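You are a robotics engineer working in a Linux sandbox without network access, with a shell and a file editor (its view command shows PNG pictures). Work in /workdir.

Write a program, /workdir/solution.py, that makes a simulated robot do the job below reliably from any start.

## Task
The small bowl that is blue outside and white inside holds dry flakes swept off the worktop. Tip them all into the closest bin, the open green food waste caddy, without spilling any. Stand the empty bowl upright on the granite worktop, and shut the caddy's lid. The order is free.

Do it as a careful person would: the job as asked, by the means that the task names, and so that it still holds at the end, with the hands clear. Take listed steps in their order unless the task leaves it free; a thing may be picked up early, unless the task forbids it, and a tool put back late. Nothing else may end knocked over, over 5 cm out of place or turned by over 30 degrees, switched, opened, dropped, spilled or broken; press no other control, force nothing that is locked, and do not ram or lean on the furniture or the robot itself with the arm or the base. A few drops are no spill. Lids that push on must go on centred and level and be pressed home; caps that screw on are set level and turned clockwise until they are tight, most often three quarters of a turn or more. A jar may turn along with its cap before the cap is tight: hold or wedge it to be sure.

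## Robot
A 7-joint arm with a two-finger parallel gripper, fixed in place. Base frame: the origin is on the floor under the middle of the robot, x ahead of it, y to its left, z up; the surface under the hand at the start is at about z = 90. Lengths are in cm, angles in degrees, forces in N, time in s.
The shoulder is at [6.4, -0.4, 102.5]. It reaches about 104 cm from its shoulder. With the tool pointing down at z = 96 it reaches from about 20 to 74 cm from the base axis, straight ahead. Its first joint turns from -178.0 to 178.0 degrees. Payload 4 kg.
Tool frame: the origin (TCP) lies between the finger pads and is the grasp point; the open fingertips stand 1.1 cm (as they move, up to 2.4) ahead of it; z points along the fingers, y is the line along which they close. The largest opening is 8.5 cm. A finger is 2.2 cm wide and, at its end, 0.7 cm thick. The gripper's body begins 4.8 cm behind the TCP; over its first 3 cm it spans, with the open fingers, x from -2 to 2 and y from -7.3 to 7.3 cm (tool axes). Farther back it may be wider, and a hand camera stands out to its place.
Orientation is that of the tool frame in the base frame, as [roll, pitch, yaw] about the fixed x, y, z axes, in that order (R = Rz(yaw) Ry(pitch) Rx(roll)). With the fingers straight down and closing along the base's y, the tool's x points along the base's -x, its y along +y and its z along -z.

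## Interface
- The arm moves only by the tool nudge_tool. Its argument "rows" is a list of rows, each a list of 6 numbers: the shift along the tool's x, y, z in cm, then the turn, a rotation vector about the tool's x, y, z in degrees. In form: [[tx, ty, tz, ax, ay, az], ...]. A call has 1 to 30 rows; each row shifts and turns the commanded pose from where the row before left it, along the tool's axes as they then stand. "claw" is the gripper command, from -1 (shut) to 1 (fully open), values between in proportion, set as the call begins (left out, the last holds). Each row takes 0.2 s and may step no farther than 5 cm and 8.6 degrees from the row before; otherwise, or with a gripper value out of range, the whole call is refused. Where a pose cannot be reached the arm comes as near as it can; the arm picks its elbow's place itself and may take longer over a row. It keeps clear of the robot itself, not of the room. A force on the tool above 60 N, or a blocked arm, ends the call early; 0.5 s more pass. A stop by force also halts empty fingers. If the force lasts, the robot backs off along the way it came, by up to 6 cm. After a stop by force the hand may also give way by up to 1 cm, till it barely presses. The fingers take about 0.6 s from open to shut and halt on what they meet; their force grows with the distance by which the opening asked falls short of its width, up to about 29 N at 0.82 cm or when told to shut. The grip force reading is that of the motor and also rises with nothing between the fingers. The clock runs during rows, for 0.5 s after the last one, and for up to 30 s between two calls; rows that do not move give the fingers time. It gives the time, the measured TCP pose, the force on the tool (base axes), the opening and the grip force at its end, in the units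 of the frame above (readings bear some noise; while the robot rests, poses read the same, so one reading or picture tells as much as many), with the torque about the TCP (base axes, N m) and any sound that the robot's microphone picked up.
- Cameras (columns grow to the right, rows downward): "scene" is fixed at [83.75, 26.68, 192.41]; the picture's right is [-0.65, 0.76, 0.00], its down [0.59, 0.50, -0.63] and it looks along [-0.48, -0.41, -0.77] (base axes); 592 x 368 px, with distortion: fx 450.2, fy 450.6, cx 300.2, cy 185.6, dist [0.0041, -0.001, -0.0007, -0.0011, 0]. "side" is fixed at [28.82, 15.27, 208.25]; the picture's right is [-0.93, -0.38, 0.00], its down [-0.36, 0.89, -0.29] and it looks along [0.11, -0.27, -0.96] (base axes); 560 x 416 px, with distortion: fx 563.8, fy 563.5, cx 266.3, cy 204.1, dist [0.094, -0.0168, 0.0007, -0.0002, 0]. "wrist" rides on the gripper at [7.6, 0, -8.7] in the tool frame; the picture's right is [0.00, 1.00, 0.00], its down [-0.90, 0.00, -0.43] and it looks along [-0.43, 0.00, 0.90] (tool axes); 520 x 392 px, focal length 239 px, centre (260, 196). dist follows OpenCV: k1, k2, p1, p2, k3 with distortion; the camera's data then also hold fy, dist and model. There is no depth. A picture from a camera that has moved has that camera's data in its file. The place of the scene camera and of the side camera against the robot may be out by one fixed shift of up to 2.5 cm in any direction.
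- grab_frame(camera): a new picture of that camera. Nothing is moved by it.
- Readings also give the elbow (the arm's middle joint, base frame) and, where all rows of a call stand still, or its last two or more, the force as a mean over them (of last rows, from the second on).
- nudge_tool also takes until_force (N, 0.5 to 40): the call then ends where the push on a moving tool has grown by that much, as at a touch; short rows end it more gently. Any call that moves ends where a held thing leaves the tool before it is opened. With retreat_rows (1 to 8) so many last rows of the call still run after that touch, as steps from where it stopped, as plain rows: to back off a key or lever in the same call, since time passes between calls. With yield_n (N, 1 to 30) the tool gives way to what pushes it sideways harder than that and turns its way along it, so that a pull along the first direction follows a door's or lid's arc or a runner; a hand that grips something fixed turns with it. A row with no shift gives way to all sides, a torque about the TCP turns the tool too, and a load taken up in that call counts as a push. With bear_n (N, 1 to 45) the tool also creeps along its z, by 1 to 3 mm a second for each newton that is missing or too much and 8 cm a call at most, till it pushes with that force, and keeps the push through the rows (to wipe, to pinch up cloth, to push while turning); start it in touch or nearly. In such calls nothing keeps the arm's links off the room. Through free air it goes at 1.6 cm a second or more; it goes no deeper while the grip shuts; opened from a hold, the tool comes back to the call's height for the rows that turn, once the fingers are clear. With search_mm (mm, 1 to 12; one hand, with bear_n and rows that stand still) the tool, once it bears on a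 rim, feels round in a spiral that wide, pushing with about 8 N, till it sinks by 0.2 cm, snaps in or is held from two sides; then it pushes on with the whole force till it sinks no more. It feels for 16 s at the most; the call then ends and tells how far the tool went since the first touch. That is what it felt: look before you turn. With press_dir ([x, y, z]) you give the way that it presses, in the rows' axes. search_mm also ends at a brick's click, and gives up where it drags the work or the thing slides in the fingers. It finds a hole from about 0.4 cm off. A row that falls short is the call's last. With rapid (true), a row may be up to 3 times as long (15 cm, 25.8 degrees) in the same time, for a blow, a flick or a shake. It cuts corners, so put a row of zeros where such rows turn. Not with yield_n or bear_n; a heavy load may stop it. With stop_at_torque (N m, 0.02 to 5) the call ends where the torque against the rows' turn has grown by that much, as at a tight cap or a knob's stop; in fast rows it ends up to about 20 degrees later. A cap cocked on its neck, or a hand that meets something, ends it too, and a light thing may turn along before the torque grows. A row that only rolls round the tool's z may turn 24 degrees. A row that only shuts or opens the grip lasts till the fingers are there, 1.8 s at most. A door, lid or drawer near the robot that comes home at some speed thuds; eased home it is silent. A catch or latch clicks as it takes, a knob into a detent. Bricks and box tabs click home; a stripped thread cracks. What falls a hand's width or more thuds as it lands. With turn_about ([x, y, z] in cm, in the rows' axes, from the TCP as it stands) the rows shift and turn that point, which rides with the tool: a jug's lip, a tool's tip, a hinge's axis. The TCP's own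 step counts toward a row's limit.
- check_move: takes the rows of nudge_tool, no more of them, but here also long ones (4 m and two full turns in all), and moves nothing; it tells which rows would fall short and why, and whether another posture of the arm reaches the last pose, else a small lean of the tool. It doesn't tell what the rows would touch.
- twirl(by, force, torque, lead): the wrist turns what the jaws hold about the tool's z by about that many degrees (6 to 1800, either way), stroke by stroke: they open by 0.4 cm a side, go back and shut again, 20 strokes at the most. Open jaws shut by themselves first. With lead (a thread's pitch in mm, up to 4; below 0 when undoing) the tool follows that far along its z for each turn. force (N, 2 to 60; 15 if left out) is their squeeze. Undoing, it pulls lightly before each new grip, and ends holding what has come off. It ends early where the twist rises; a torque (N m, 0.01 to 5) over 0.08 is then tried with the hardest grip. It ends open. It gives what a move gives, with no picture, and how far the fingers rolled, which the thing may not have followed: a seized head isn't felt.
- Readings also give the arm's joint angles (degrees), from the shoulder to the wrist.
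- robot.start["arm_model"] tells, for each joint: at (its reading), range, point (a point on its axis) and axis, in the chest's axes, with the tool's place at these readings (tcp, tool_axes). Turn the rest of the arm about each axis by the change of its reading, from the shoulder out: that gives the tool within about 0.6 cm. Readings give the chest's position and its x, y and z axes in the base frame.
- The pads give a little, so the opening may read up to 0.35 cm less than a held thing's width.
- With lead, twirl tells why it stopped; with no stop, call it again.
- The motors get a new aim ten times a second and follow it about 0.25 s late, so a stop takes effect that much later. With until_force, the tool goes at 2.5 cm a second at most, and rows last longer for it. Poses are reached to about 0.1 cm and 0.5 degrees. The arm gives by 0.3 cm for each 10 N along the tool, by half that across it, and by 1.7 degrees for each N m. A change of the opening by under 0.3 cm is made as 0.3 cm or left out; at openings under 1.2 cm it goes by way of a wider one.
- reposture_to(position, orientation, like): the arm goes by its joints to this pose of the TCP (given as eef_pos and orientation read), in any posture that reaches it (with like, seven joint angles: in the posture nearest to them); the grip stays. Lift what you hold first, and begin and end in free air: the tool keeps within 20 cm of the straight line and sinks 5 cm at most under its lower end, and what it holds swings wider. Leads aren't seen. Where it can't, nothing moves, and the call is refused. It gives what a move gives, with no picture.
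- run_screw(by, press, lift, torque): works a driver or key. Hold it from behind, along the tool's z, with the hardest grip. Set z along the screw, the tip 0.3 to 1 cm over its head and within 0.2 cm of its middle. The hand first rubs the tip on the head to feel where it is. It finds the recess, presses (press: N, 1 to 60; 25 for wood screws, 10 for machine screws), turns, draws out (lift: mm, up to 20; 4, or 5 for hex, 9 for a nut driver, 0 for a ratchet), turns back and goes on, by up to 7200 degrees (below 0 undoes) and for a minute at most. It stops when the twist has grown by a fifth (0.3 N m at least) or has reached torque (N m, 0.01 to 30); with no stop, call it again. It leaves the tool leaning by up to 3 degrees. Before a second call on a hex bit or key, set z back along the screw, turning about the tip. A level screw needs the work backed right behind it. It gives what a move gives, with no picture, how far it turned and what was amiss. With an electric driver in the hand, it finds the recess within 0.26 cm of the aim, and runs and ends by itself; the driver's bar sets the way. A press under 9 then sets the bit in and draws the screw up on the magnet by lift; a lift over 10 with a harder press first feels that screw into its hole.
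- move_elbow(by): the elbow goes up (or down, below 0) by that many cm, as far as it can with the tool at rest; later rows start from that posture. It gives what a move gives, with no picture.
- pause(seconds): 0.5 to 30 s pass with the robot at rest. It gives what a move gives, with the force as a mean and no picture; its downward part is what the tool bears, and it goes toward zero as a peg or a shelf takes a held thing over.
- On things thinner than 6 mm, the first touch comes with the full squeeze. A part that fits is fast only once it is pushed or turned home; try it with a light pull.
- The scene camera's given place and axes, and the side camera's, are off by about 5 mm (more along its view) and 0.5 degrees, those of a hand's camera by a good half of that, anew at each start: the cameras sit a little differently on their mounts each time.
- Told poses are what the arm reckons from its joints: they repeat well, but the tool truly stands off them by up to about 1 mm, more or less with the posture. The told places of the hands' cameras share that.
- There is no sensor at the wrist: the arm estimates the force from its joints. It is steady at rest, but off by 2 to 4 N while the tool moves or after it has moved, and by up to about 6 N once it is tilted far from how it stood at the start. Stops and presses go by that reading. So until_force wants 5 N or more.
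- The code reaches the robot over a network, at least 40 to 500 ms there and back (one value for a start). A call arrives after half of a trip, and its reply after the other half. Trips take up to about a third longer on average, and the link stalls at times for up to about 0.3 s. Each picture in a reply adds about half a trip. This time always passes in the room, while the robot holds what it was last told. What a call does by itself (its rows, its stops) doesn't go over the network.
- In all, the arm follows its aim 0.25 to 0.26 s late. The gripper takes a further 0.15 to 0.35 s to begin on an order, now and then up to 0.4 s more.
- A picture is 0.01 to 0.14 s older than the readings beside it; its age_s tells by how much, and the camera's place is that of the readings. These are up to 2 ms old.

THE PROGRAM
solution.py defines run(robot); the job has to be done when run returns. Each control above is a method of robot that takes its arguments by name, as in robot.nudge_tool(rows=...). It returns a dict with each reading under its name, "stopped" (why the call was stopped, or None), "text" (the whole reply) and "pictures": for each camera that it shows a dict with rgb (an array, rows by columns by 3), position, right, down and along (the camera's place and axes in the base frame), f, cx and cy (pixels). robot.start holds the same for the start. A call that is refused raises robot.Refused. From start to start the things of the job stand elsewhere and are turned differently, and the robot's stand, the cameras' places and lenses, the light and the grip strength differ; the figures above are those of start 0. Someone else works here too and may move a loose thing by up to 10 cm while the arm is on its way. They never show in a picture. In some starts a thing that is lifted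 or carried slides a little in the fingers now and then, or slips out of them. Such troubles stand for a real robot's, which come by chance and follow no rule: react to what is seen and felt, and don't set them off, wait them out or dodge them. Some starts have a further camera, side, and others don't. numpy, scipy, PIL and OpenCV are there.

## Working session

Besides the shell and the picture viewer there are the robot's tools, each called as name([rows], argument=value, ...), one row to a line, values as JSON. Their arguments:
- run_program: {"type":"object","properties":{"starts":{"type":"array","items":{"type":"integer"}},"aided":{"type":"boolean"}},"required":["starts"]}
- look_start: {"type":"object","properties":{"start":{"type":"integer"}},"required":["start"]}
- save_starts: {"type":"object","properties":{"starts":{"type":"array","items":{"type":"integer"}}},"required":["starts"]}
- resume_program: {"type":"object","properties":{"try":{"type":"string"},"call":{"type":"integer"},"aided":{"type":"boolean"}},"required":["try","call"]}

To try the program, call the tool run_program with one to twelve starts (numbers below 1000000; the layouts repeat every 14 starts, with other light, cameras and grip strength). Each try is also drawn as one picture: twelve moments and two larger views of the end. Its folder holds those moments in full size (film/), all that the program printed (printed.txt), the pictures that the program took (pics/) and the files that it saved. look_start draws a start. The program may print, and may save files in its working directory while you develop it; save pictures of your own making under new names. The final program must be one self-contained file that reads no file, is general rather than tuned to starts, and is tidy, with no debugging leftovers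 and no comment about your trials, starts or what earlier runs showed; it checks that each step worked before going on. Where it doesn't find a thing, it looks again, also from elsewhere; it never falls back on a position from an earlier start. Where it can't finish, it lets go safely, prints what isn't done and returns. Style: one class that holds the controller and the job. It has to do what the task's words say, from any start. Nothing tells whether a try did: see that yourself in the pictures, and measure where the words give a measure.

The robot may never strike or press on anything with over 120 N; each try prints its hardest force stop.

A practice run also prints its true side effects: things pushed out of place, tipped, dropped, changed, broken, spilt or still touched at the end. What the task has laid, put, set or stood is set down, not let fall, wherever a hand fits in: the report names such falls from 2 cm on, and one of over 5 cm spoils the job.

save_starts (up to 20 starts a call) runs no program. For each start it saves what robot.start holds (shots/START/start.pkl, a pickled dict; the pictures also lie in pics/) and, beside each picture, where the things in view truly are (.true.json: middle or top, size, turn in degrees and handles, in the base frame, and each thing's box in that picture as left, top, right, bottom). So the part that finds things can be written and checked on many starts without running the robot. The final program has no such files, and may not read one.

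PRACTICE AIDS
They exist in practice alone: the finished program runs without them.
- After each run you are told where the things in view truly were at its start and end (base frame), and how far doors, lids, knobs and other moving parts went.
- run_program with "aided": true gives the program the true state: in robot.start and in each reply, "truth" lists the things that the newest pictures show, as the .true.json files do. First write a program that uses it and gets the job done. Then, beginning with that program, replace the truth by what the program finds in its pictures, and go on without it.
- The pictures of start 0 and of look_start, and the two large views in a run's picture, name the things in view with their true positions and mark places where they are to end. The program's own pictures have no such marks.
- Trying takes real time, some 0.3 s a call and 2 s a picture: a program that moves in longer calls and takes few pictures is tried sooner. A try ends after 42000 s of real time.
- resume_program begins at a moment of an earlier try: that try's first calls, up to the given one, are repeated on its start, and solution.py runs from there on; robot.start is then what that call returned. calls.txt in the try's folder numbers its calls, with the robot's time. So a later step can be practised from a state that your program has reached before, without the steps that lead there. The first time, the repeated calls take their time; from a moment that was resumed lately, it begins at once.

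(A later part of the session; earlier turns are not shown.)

View /workdir/dev/m1.png

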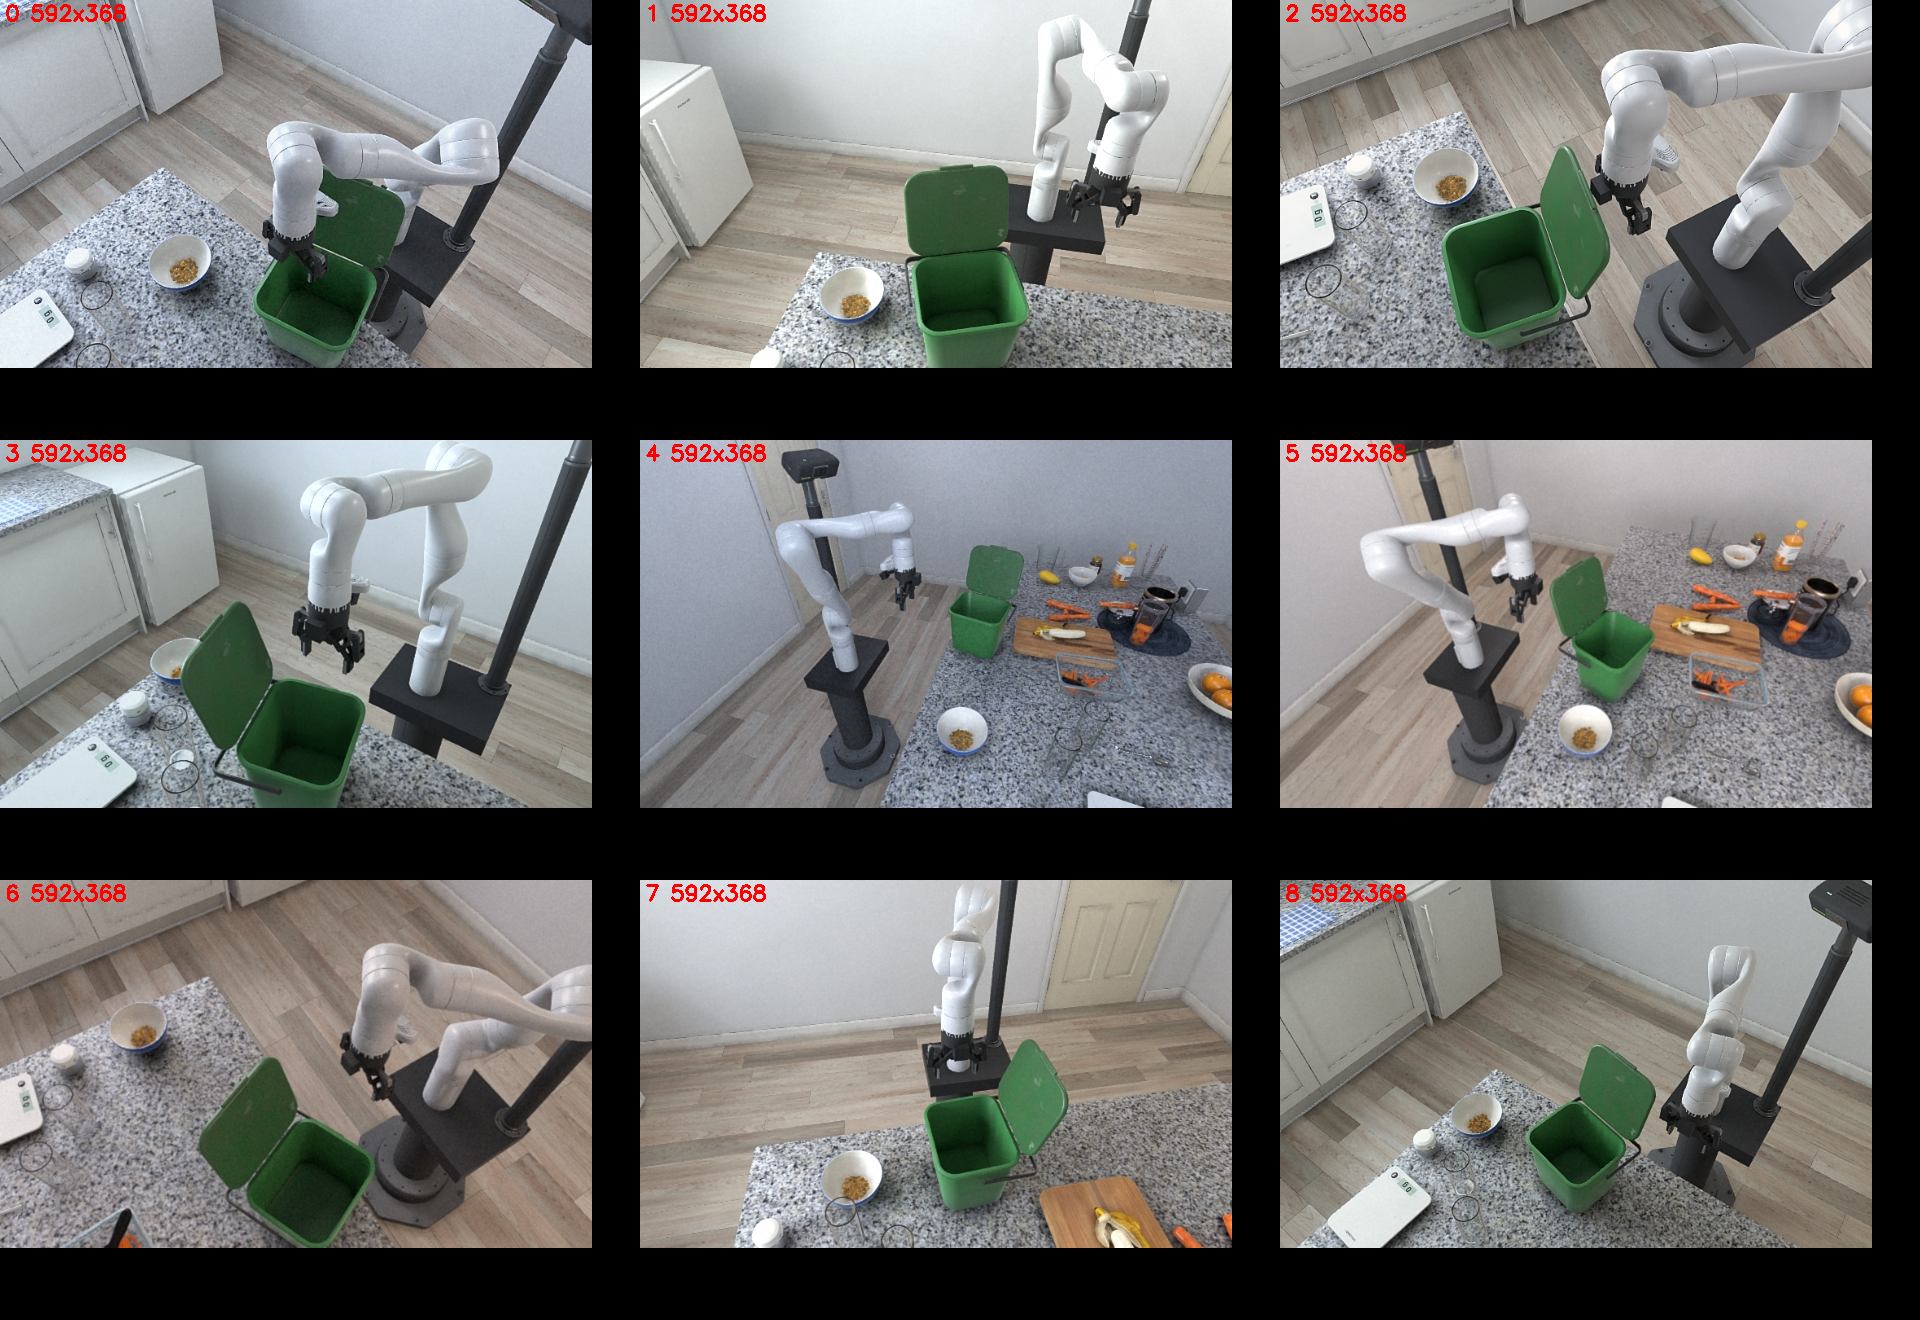

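View /workdir/dev/m2.png

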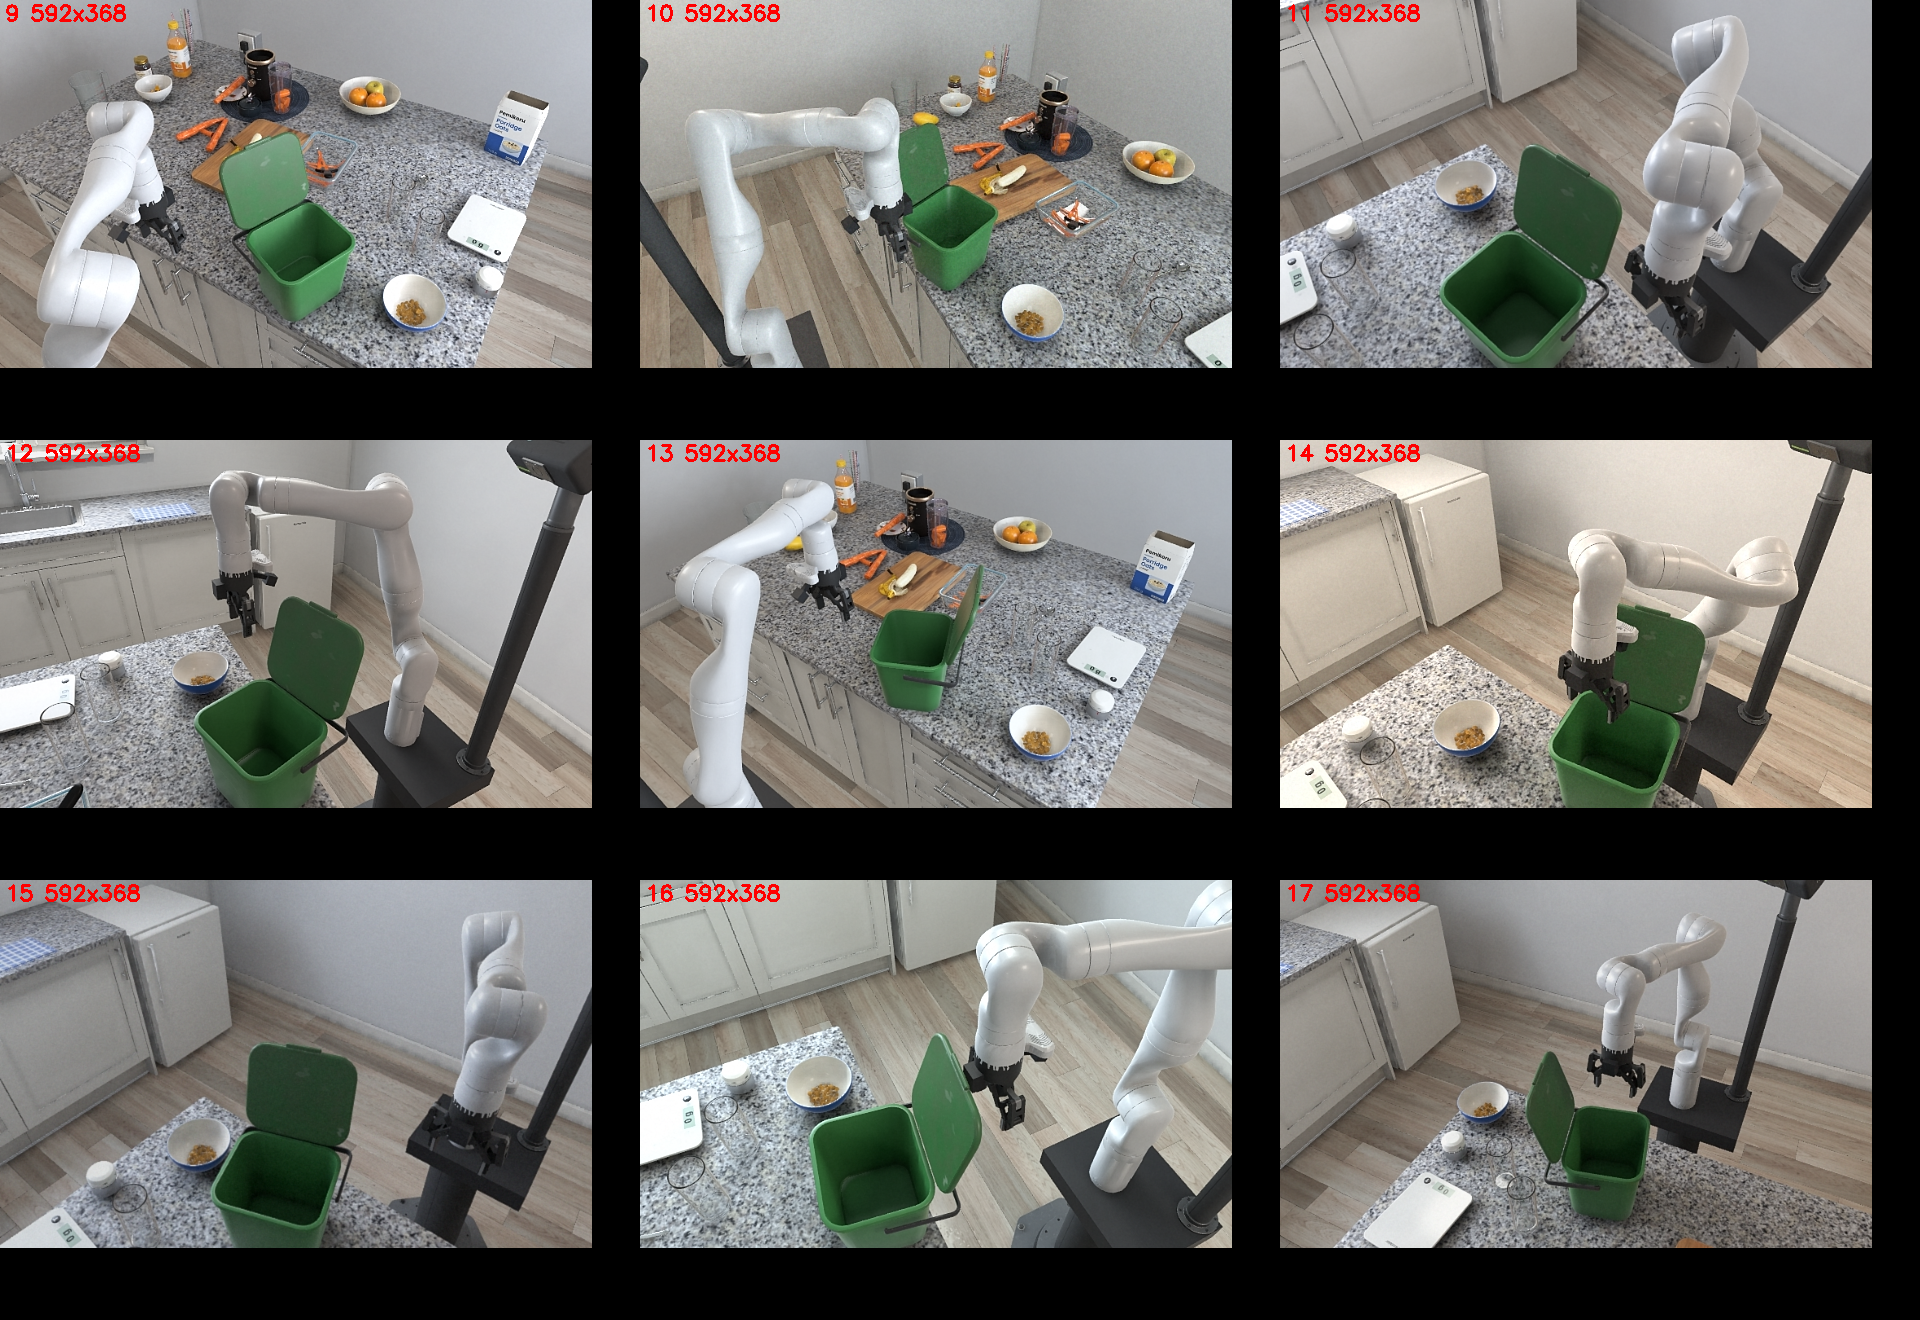

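View /workdir/dev/m3.png

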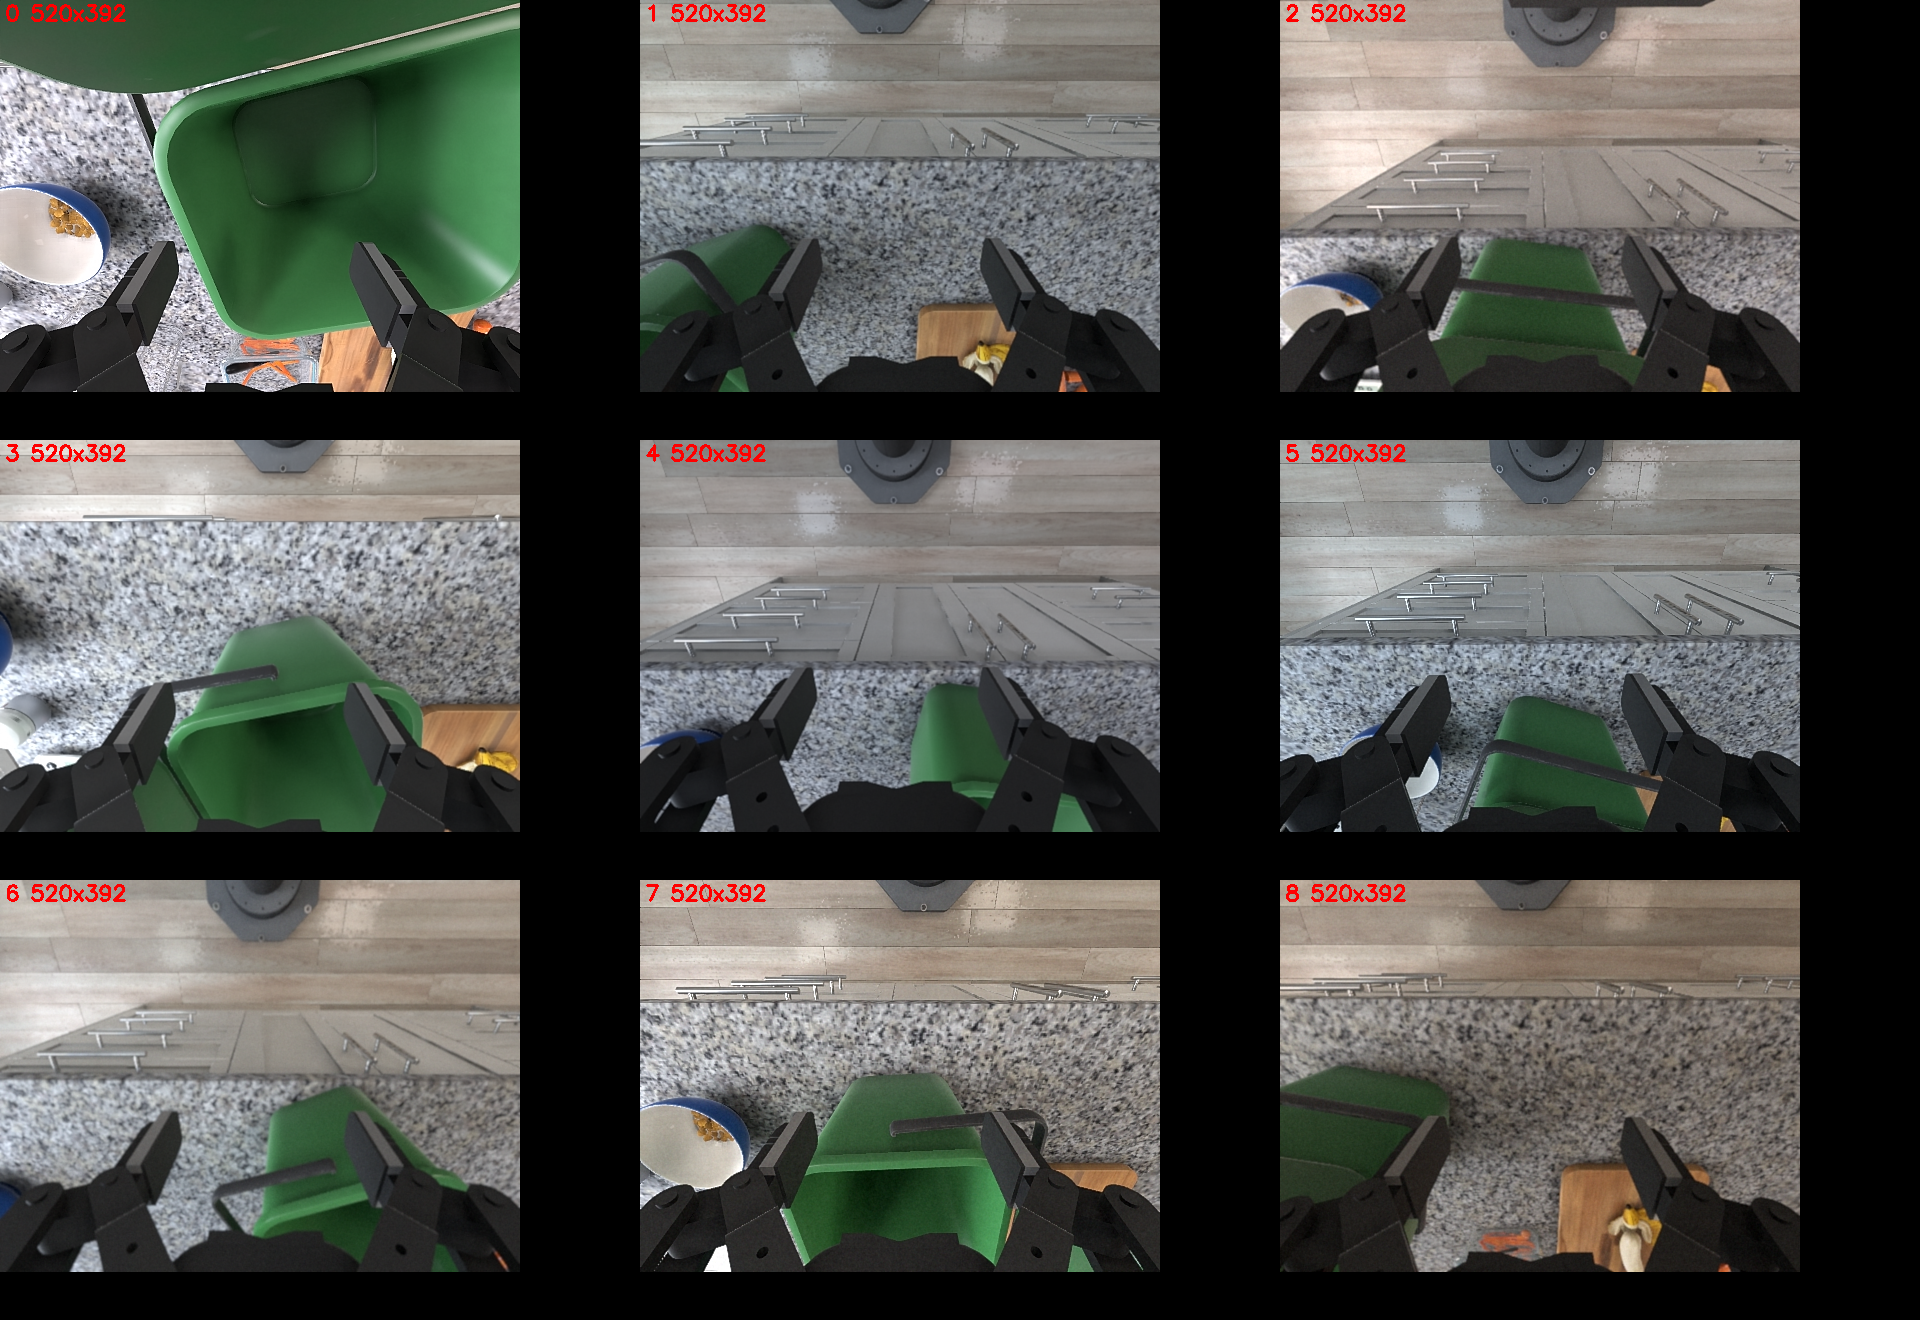

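View /workdir/dev/m5.png

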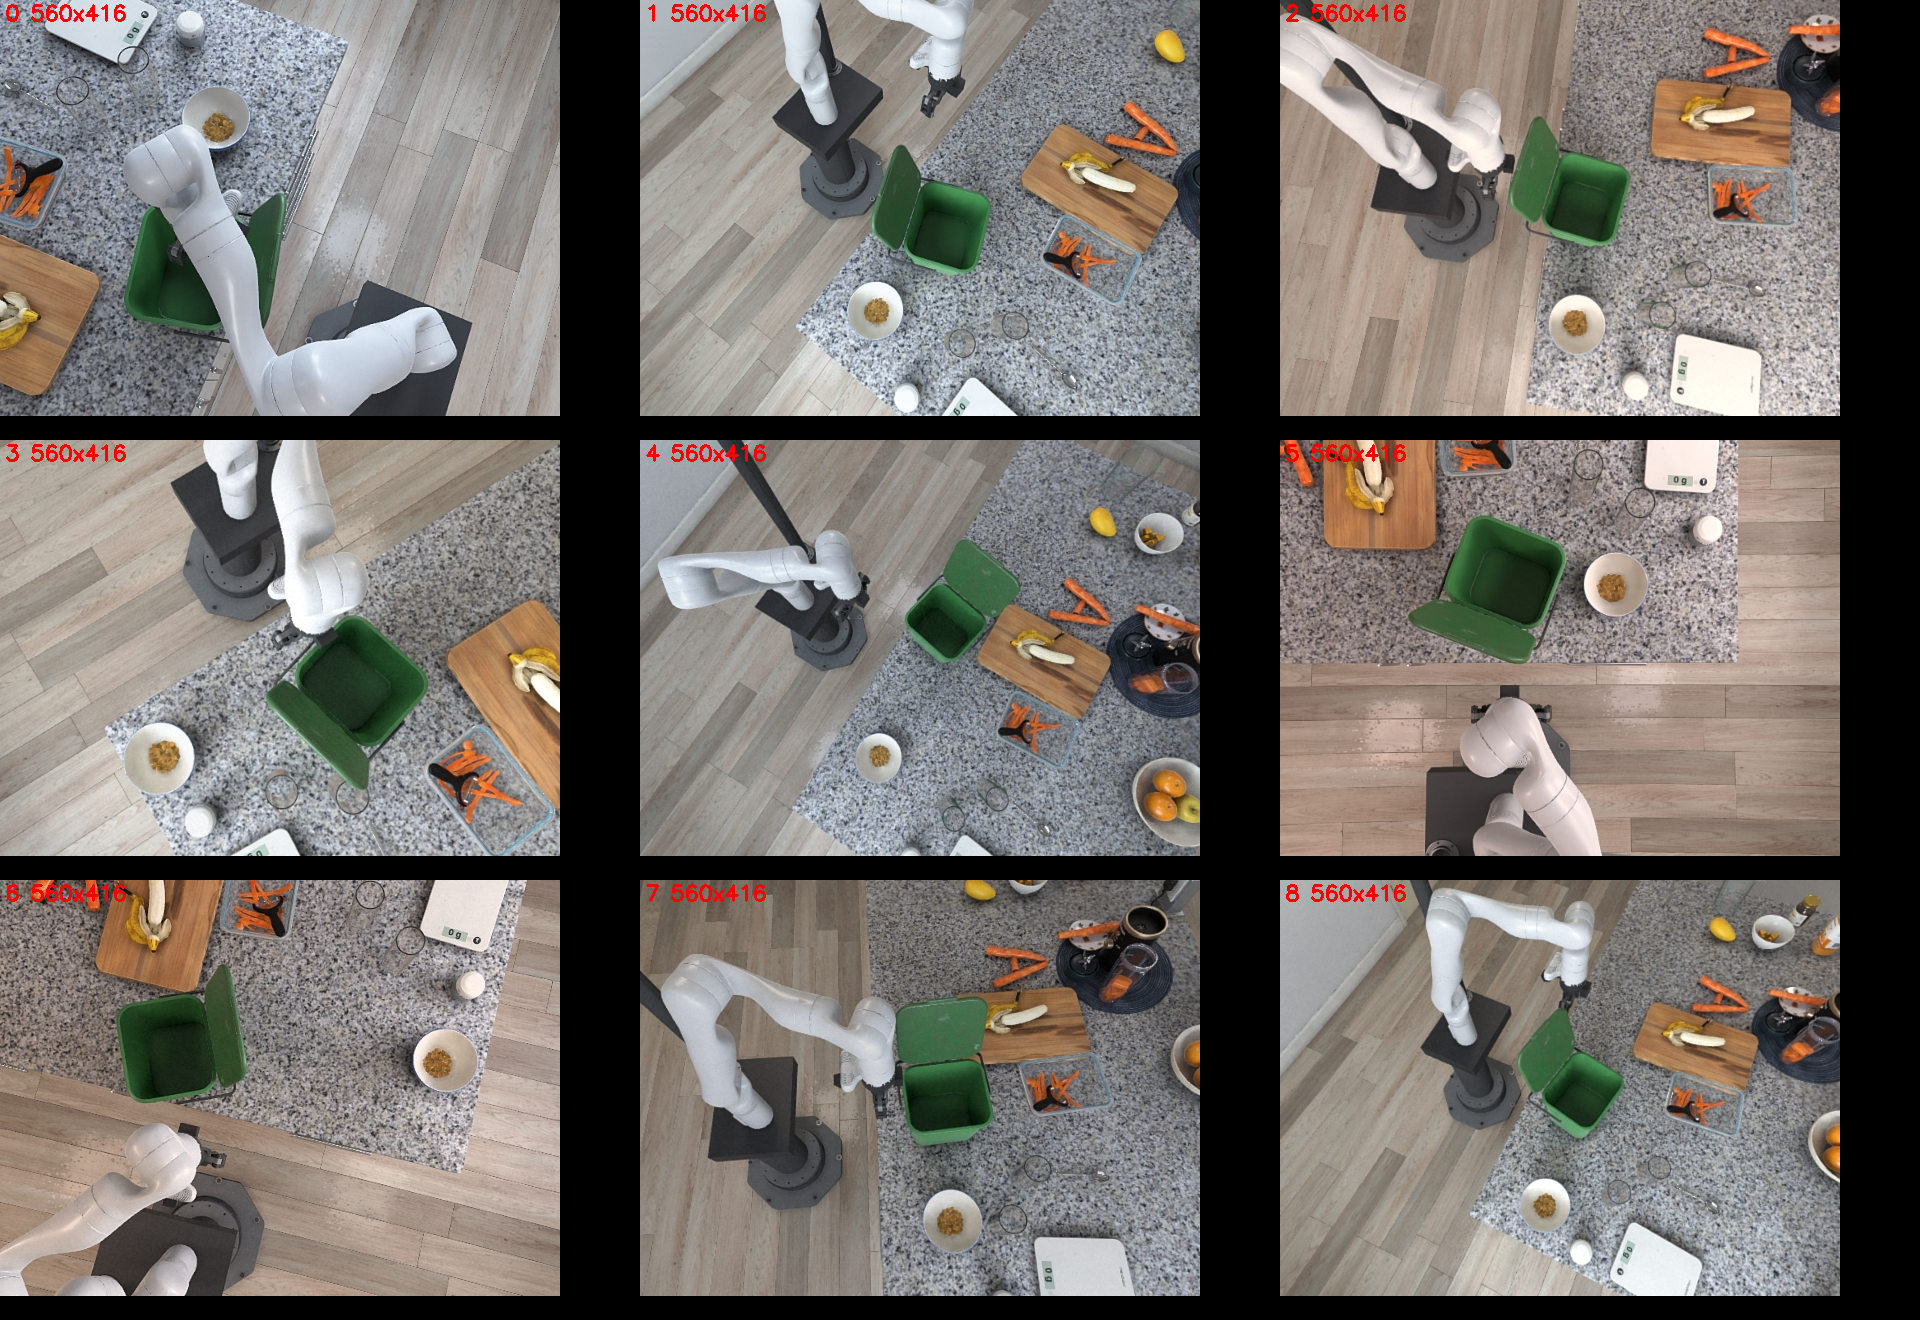

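```bash
cd /workdir && cat > dev/truth.py <<'E'
import json,glob,pickle
def truth(i):
    T={}
    for f in glob.glob(f'/workdir/shots/{i}/pics/*.true.json'):
        for t in json.load(open(f))['things']:
            k=t['name']
            if k in T and T[k].get('centre')!=t.get('centre'):
                k=k+str(t.get('centre'))
            T[k]=t
    return T
def start(i): return pickle.load(open(f'/workdir/shots/{i}/start.pkl','rb'))
if __name__=='__main__':
    for i in range(20):
        T=truth(i); d=start(i)
        b=T['cereal bowl'];c=T['food waste caddy'];l=T['food waste caddy lid'];h=T['food waste caddy handle'];w=T['island worktop']
        print(i,'eef',d['eef_pos'],d['orientation'],d['joint angles'],'chest',d['chest position'])
        print('   bowl',b['centre'],b['size'],'caddy',c['centre'],c['size'],c['yaw'],'piv',l['pivot'],l['now'],h['now'],'top',w['top'],w['yaw'])
        print('   glasses',[t['centre'][:2] for k,t in T.items() if 'glass' in k])
    print(set(t['name'] for i in range(20) for t in truth(i).values()))
E
python3 dev/truth.py
```

```text
0 eef [49.91, -1.56, 112.96] [-180.0, 0.1, -180.0] [43.1, 34.9, 89.1, 72.2, -36.1, 104.0, -144.1] chest [-0.01, -0.0, 102.47]
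   bowl [60.4, -28.8, 93.4] [15.0, 14.8, 6.8] caddy [50.2, 4.3, 99.4] [21.6, 19.0, 18.8] 103.0 piv [41.0, 2.1, 108.9] 108.0 -94.0 top [97.0, 23.0, 90.0] -90.0
   glasses [[79.0, -30.7], [87.0, -19.7]]
1 eef [49.12, 7.5, 112.95] [-180.0, 0.0, 180.0] [-14.3, 20.9, -37.7, 69.8, 12.6, 93.4, 159.2] chest [-0.0, 0.02, 102.48]
   bowl [67.0, -45.4, 93.4] [15.0, 14.8, 6.8] caddy [70.2, -18.2, 99.4] [21.6, 19.0, 18.8] 110.0 piv [61.3, -21.4, 108.9] 108.0 -94.0 top [107.0, 23.0, 90.0] -90.0
   glasses []
2 eef [36.58, -7.69, 112.92] [179.9, 0.1, -179.9] [-11.0, 0.0, 3.6, 91.2, -0.2, 88.7, -165.4] chest [-0.0, -0.01, 102.47]
   bowl [61.6, -40.3, 93.4] [15.0, 14.8, 6.8] caddy [59.5, -9.2, 99.4] [21.6, 19.0, 18.8] 81.0 piv [50.1, -7.7, 108.9] 108.0 -94.0 top [107.0, 23.0, 90.0] -90.0
   glasses []
3 eef [48.94, -9.59, 112.95] [180.0, 0.0, -180.0] [0.0, 17.5, 18.9, 70.8, -5.6, 92.5, -162.1] chest [-0.01, 0.03, 102.47]
   bowl [53.9, -48.4, 93.4] [15.0, 14.8, 6.8] caddy [62.6, -5.7, 99.4] [21.6, 19.0, 18.8] -166.0 piv [64.9, -14.9, 108.9] 108.0 -94.0 top [97.0, 28.0, 90.0] -90.0
   glasses [[72.5, -30.0], [80.5, -19.0]]
4 eef [37.25, 2.01, 112.9] [180.0, 0.0, -180.0] [109.1, -28.1, 69.8, 92.9, 26.4, 96.7, 141.5] chest [0.01, -0.01, 102.47]
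   bowl [66.9, -33.7, 93.4] [15.0, 14.8, 6.8] caddy [63.0, 12.9, 99.4] [21.6, 19.0, 18.8] -11.0 piv [64.8, 22.2, 108.9] 108.0 -94.0 top [107.0, 23.0, 90.0] -90.0
   glasses []
5 eef [37.2, -3.38, 112.92] [-179.9, 0.0, 180.0] [105.5, -35.0, 65.4, 92.8, 32.2, 101.5, 142.4] chest [0.0, -0.0, 102.48]
   bowl [64.1, -26.2, 93.4] [15.0, 14.8, 6.8] caddy [64.7, -1.7, 99.4] [21.6, 19.0, 18.8] 69.0 piv [55.9, 1.7, 108.9] 108.0 -94.0 top [102.0, 28.0, 90.0] -90.0
   glasses []
6 eef [37.4, -0.33, 112.94] [180.0, 0.1, -179.9] [-111.4, -25.7, -73.1, 89.9, -24.7, 97.3, -143.3] chest [0.0, 0.01, 102.49]
   bowl [70.7, -50.5, 93.4] [15.0, 14.8, 6.8] caddy [56.8, 10.6, 99.4] [21.6, 19.0, 18.8] -156.0 piv [60.6, 1.9, 108.9] 108.0 -94.0 top [102.0, 23.0, 90.0] -90.0
   glasses []
7 eef [48.8, -10.3, 112.91] [180.0, 0.0, -180.0] [3.5, 17.9, 25.7, 71.0, -7.7, 92.8, -159.2] chest [-0.0, 0.0, 102.49]
   bowl [64.4, -39.0, 93.4] [15.0, 14.8, 6.8] caddy [65.0, -10.1, 99.4] [21.6, 19.0, 18.8] 3.0 piv [64.4, -0.6, 108.9] 108.0 -94.0 top [102.0, 18.0, 90.0] -90.0
   glasses [[85.4, -29.0], [77.4, -40.0]]
8 eef [49.24, 6.98, 112.95] [-180.0, 0.0, -180.0] [-7.4, 19.0, -25.0, 70.0, 7.9, 92.6, 164.0] chest [0.01, 0.0, 102.48]
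   bowl [66.5, -49.9, 93.4] [15.0, 14.8, 6.8] caddy [63.7, -16.2, 99.4] [21.6, 19.0, 18.8] 78.0 piv [54.4, -14.2, 108.9] 108.0 -94.0 top [102.0, 23.0, 90.0] -90.0
   glasses []
9 eef [37.26, 1.57, 112.91] [180.0, -0.1, -179.9] [109.0, -28.8, 69.4, 92.9, 26.9, 97.2, 141.5] chest [0.01, -0.01, 102.49]
   bowl [63.5, -49.9, 93.4] [15.0, 14.8, 6.8] caddy [56.5, -22.6, 99.4] [21.6, 19.0, 18.8] -21.0 piv [60.0, -13.8, 108.9] 108.0 -94.0 top [102.0, 18.0, 90.0] -90.0
   glasses []
10 eef [37.38, -0.05, 112.94] [180.0, 0.1, -180.0] [-111.8, -27.1, -71.9, 89.9, -26.0, 98.2, -142.0] chest [-0.02, -0.02, 102.48]
   bowl [63.4, -22.1, 93.4] [15.0, 14.8, 6.8] caddy [56.5, 5.4, 99.4] [21.6, 19.0, 18.8] 17.0 piv [53.8, 14.5, 108.9] 108.0 -94.0 top [102.0, 23.0, 90.0] -90.0
   glasses []
11 eef [48.26, 11.37, 112.97] [180.0, 0.1, 179.9] [-20.9, 27.6, -63.1, 69.4, 24.6, 96.5, 143.6] chest [-0.0, 0.01, 102.49]
   bowl [54.6, -46.0, 93.4] [15.0, 14.8, 6.8] caddy [63.8, -7.8, 99.4] [21.6, 19.0, 18.8] 101.0 piv [54.5, -9.7, 108.9] 108.0 -94.0 top [97.0, 23.0, 90.0] -90.0
   glasses []
12 eef [45.6, -19.57, 112.99] [-179.9, 0.1, -179.9] [-16.0, 17.5, 15.7, 70.4, -4.7, 92.5, -149.2] chest [0.01, -0.01, 102.48]
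   bowl [54.9, -27.8, 93.4] [15.0, 14.8, 6.8] caddy [52.4, 8.8, 99.4] [21.6, 19.0, 18.8] 106.0 piv [43.3, 6.2, 108.9] 108.0 -94.0 top [97.0, 28.0, 90.0] -90.0
   glasses [[79.0, -26.8]]
13 eef [49.13, 7.64, 112.95] [180.0, 0.0, 180.0] [-14.1, 20.9, -37.7, 69.8, 12.6, 93.3, 159.0] chest [0.0, -0.01, 102.48]
   bowl [58.8, -49.2, 93.4] [15.0, 14.8, 6.8] caddy [57.0, -12.6, 99.4] [21.6, 19.0, 18.8] -154.0 piv [61.2, -21.1, 108.9] 108.0 -94.0 top [102.0, 18.0, 90.0] -90.0
   glasses []
14 eef [49.91, -1.59, 112.96] [180.0, 0.1, 180.0] [43.1, 34.8, 89.1, 72.2, -36.1, 104.0, -144.1] chest [0.01, 0.0, 102.47]
   bowl [60.4, -28.8, 93.4] [15.0, 14.8, 6.8] caddy [50.2, 4.3, 99.4] [21.6, 19.0, 18.8] 103.0 piv [41.0, 2.1, 108.9] 108.0 -94.0 top [97.0, 23.0, 90.0] -90.0
   glasses [[79.0, -30.7], [87.0, -19.7]]
15 eef [49.12, 7.48, 112.92] [180.0, -0.1, 180.0] [-14.2, 20.9, -37.7, 69.8, 12.6, 93.4, 159.2] chest [0.01, -0.02, 102.46]
   bowl [67.0, -45.4, 93.4] [15.0, 14.8, 6.8] caddy [70.2, -18.2, 99.4] [21.6, 19.0, 18.8] 110.0 piv [61.3, -21.4, 108.9] 108.0 -94.0 top [107.0, 23.0, 90.0] -90.0
   glasses []
16 eef [36.5, -7.75, 112.9] [-180.0, -0.1, -180.0] [-10.9, 0.0, 3.6, 91.3, 0.0, 88.8, -165.5] chest [-0.0, 0.01, 102.5]
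   bowl [61.6, -40.3, 93.4] [15.0, 14.8, 6.8] caddy [59.5, -9.2, 99.4] [21.6, 19.0, 18.8] 81.0 piv [50.1, -7.7, 108.9] 108.0 -94.0 top [107.0, 23.0, 90.0] -90.0
   glasses []
17 eef [48.9, -9.55, 112.93] [-180.0, -0.1, 180.0] [0.0, 17.5, 19.0, 70.9, -5.6, 92.6, -162.1] chest [-0.01, 0.01, 102.48]
   bowl [53.9, -48.4, 93.4] [15.0, 14.8, 6.8] caddy [62.6, -5.7, 99.4] [21.6, 19.0, 18.8] -166.0 piv [64.9, -14.9, 108.9] 108.0 -94.0 top [97.0, 28.0, 90.0] -90.0
   glasses [[72.5, -30.0], [80.5, -19.0]]
18 eef [37.27, 2.01, 112.93] [180.0, 0.0, -180.0] [109.1, -28.1, 69.7, 92.9, 26.4, 96.7, 141.5] chest [-0.01, -0.01, 102.47]
   bowl [66.9, -33.7, 93.4] [15.0, 14.8, 6.8] caddy [63.0, 12.9, 99.4] [21.6, 19.0, 18.8] -11.0 piv [64.8, 22.2, 108.9] 108.0 -94.0 top [107.0, 23.0, 90.0] -90.0
   glasses []
19 eef [37.2, -3.34, 112.94] [-179.9, 0.0, -180.0] [105.6, -35.0, 65.4, 92.7, 32.2, 101.5, 142.4] chest [0.01, -0.0, 102.49]
   bowl [64.1, -26.2, 93.4] [15.0, 14.8, 6.8] caddy [64.7, -1.7, 99.4] [21.6, 19.0, 18.8] 69.0 piv [55.9, 1.7, 108.9] 108.0 -94.0 top [102.0, 28.0, 90.0] -90.0
   glasses []
{'carrot top', 'vegetable peeler', 'dial', 'kitchen timer', 'food waste caddy lid', 'banana peel', 'island worktop', 'food waste caddy handle', 'cereal bowl', 'food waste caddy', 'tall glass', 'top island storage unit drawer', 'foot end of the peeled banana', 'carrot peeling'}
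```

```bash
cd /workdir && cat > dev/z.py <<'E'
import sys; sys.path.insert(0,'dev')
from truth import *
import cv2,numpy as np
def proj(c,P):
    d=np.asarray(P,float)-c['position']; z=d@c['along']
    return np.stack([c['cx']+c['f']*(d@c['right'])/z,c['cy']+c.get('fy',c['f'])*(d@c['down'])/z],-1)
ims=[]
for i,cam in [(2,'scene'),(12,'scene'),(16,'scene'),(9,'scene'),(10,'scene'),(13,'scene'),(3,'scene'),(7,'side')]:
    d=start(i); c=d['pictures'][cam]; p=np.array(d['eef_pos'])
    u,v=proj(c,p+[0,0,12]); 
    im=cv2.getRectSubPix(np.ascontiguousarray(c['rgb'][...,::-1]),(120,150),(u,v)); im=cv2.resize(im,None,fx=4,fy=4,interpolation=cv2.INTER_CUBIC)
    for P,col in [(p,(0,0,255)),(d['pictures']['wrist']['position'],(0,255,255))]:
        q=(proj(c,P)-[u-59.5,v-74.5])*4; cv2.circle(im,tuple(int(a) for a in q),4,col,-1)
    ims.append(im)
cv2.imwrite('dev/z.png',np.vstack([np.hstack(ims[:4]),np.hstack(ims[4:])]))
for i in range(14):
    T=truth(i)
    print(i,[(k,t.get('centre'),t.get('size')) for k,t in T.items() if k.startswith(('kitchen','dial','top isl'))])
E
python3 dev/z.py
```

```text
0 []
1 []
2 []
3 [('top island storage unit drawer', [65.2, -27.0, 78.0], None)]
4 []
5 []
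6 []
7 []
8 []
9 []
10 []
11 []
12 [('top island storage unit drawer', [65.2, -27.0, 78.0], None), ('dial', [76.0, -44.8, 94.8], None), ('kitchen timer', [76.0, -44.8, 91.7], [6.2, 6.2, 3.4])]
13 []
```

View /workdir/dev/z.png

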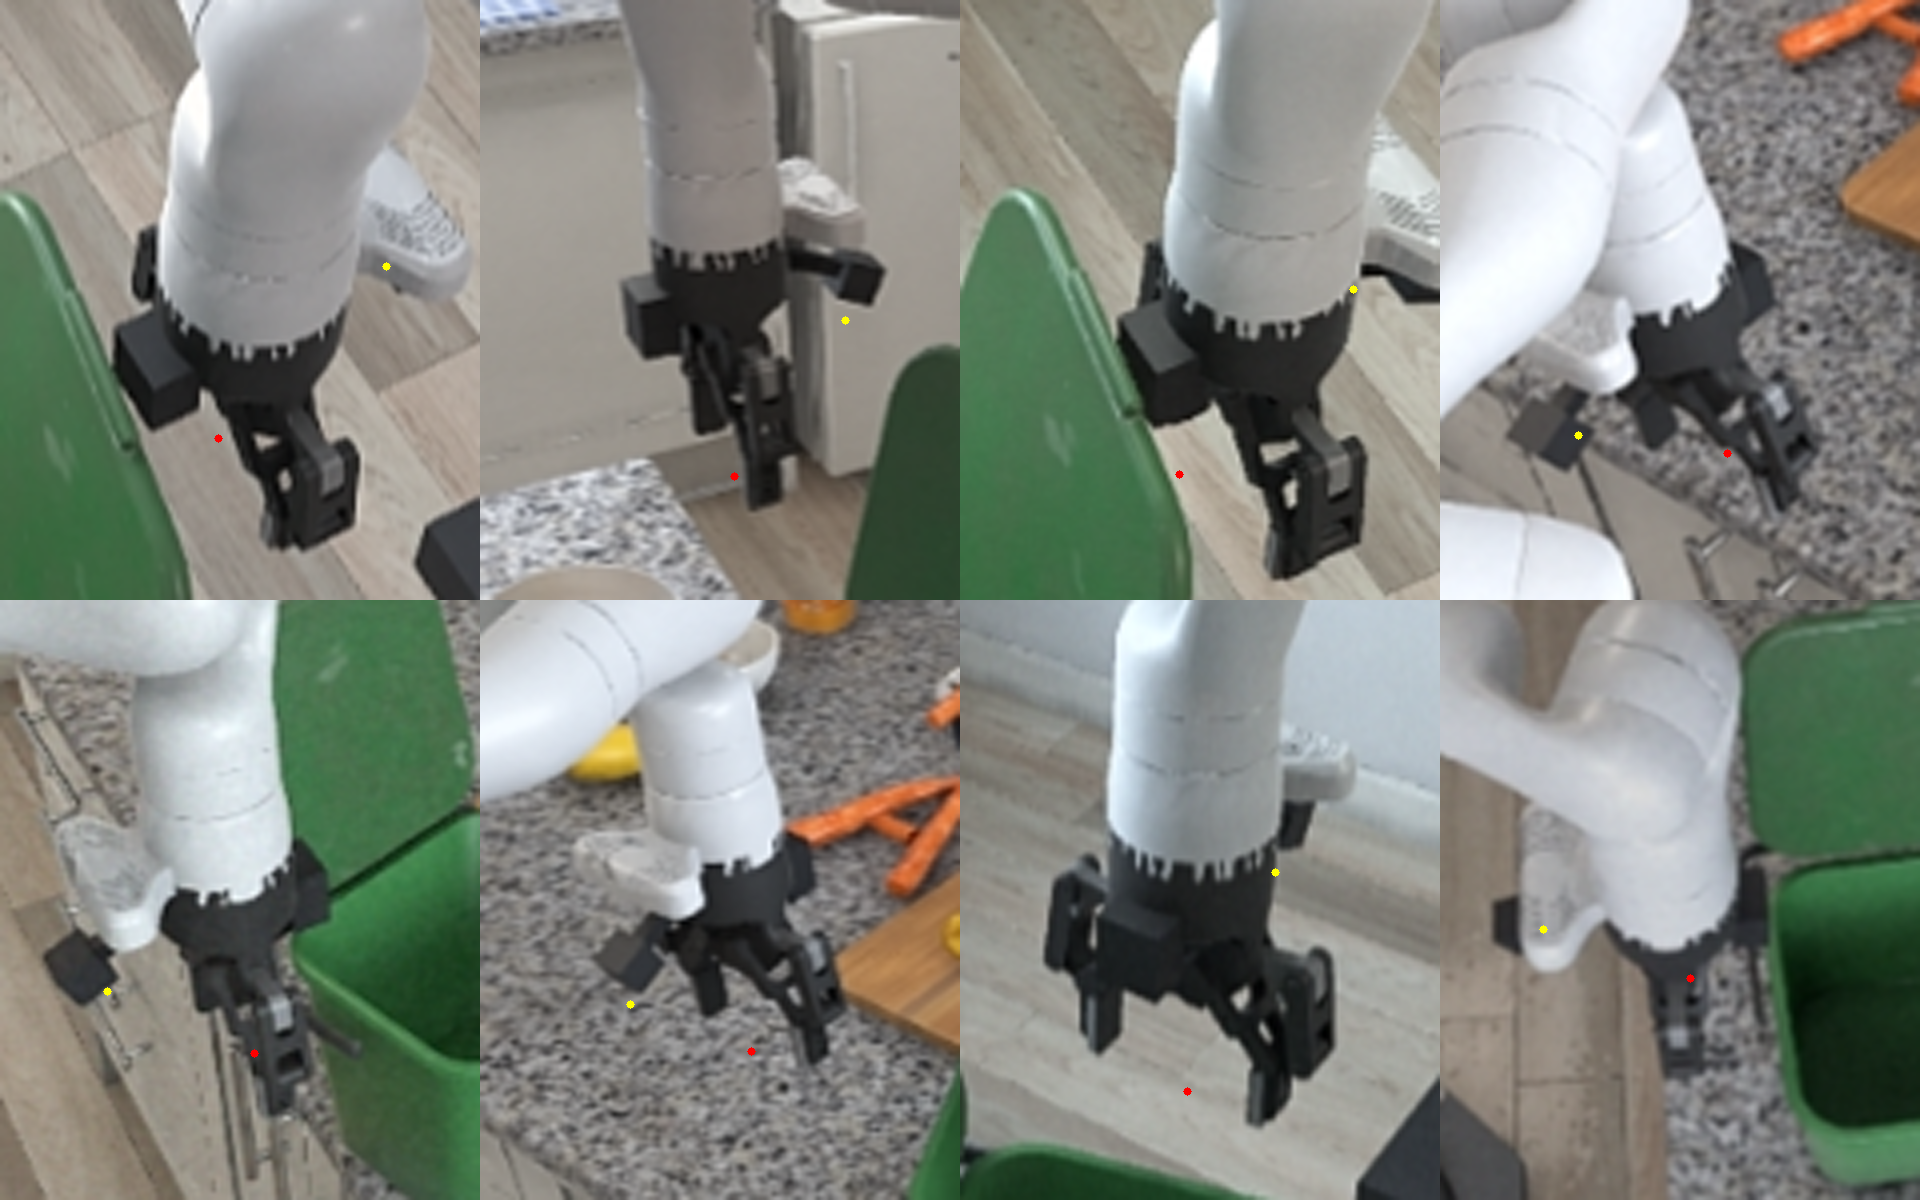

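```bash
cd /workdir && cat > dev/base.py <<'E'
import numpy as np, pickle, cv2
from scipy.spatial.transform import Rotation as Rot
UP=np.array([0,0,1.])
def unit(v): v=np.asarray(v,float); return v/np.linalg.norm(v)
def rot(ax,deg): return Rot.from_rotvec(unit(ax)*np.radians(deg)).as_matrix()
def head(a): return np.array([np.cos(np.radians(a)),np.sin(np.radians(a)),0])
DOWN=np.diag([-1.,1,-1])
class B:
    def __init__(s,robot):
        s.robot=robot; s.r=robot.start; s.log=[]; s.T={}; s.note(s.r)
    def note(s,r):
        for t in r.get('truth') or []:
            if isinstance(t,dict): s.T[t['name']]=t
    def pose(s): return np.array(s.r['eef_pos']),Rot.from_euler('xyz',s.r['orientation'],degrees=True).as_matrix()
    def path(s,poses,step=4,turn=7,**kw):
        p,R=s.pose(); rows=[]
        for q,Q in poses:
            q=np.asarray(q,float); w=Rot.from_matrix(R.T@Q).as_rotvec(degrees=True)
            n=max(1,int(np.ceil(max(np.linalg.norm(q-p)/step,np.linalg.norm(w)/turn)-1e-6)))
            d=(q-p)/n
            for i in range(n):
                rows.append([*map(float,R.T@d),*map(float,w/n)]); R=R@Rot.from_rotvec(w/n,degrees=True).as_matrix()
            p,R=q,Q
        for i in range(0,len(rows),30):
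            s.r=s.robot.nudge_tool(rows=rows[i:i+30],**kw); s.note(s.r)
            if s.r['stopped']: print('STOP',s.r['stopped']); break
        s.show()
    def show(s):
        r=s.r; print(r['time_s'],r['eef_pos'],r['orientation'],'F',r['ft_force'],r['moment'],'op',r['opening'],r['grip_force'],r['joint angles'],[l for l in r['text'].split('\n') if 'sound' in l.lower() or 'hear' in l.lower()],list(r.get('pictures',{})))
    def go(s,p,R=None,**kw): s.path([(p,s.pose()[1] if R is None else R)],**kw)
    def claw(s,c):
        s.r=s.robot.nudge_tool(rows=[[0]*6],claw=c); s.note(s.r); s.show()
    def snap(s,tag,cams=('wrist',)):
        for c in cams:
            r=s.robot.grab_frame(camera=c); s.note(r)
            s.log.append(dict(tag=tag,cam=c,pic=r['pictures'][c],truth=r.get('truth'),pose=s.pose(),opening=s.r['opening']))
    def look(s,target,dist,yaw,tilt):
        R=rot(UP,yaw)@rot([0,1,0],25.6-tilt)@DOWN
        aim=R@unit([-0.25,0,0.95])
        s.go(np.asarray(target)-dist*aim-R@[7.6,0,-8.7],R)
    def save(s): pickle.dump(s.log,open('log.pkl','wb'))
E
cat > dev/e1.py <<'E'
def run(robot):
    s=B(robot); print(type(robot.start['truth']), str(robot.start['truth'])[:300])
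    p,R=s.pose()
    s.go(p+[0,0,25]); print(s.r['text']); print(s.r.keys())
    b=np.array(s.T['cereal bowl']['centre']); c=np.array(s.T['food waste caddy']['centre'])
    s.look(c+[0,0,9],42,0,20); s.snap('caddy',('wrist','scene','side'))
    r=robot.grab_frame(camera='wrist'); print(r['text'],r.keys())
    s.look(c+[0,0,9],42,0,0); s.snap('caddy')
    s.look(c+[0,0,9],42,80,30); s.snap('caddy')
    s.look(c+[0,0,9],42,90,55); s.snap('caddy')
    s.look(b,50,0,20); s.snap('bowl')
    s.look(b,28,0,10); s.snap('bowl')
    s.look(b,28,40,45); s.snap('bowl')
    s.look(b,28,70,65); s.snap('bowl')
    s.look(b+[0,0,3],28,70,80); s.snap('bowl',('wrist','scene','side'))
    s.save()
E
cat dev/base.py dev/e1.py > solution.py
```

```text
(no output)
```

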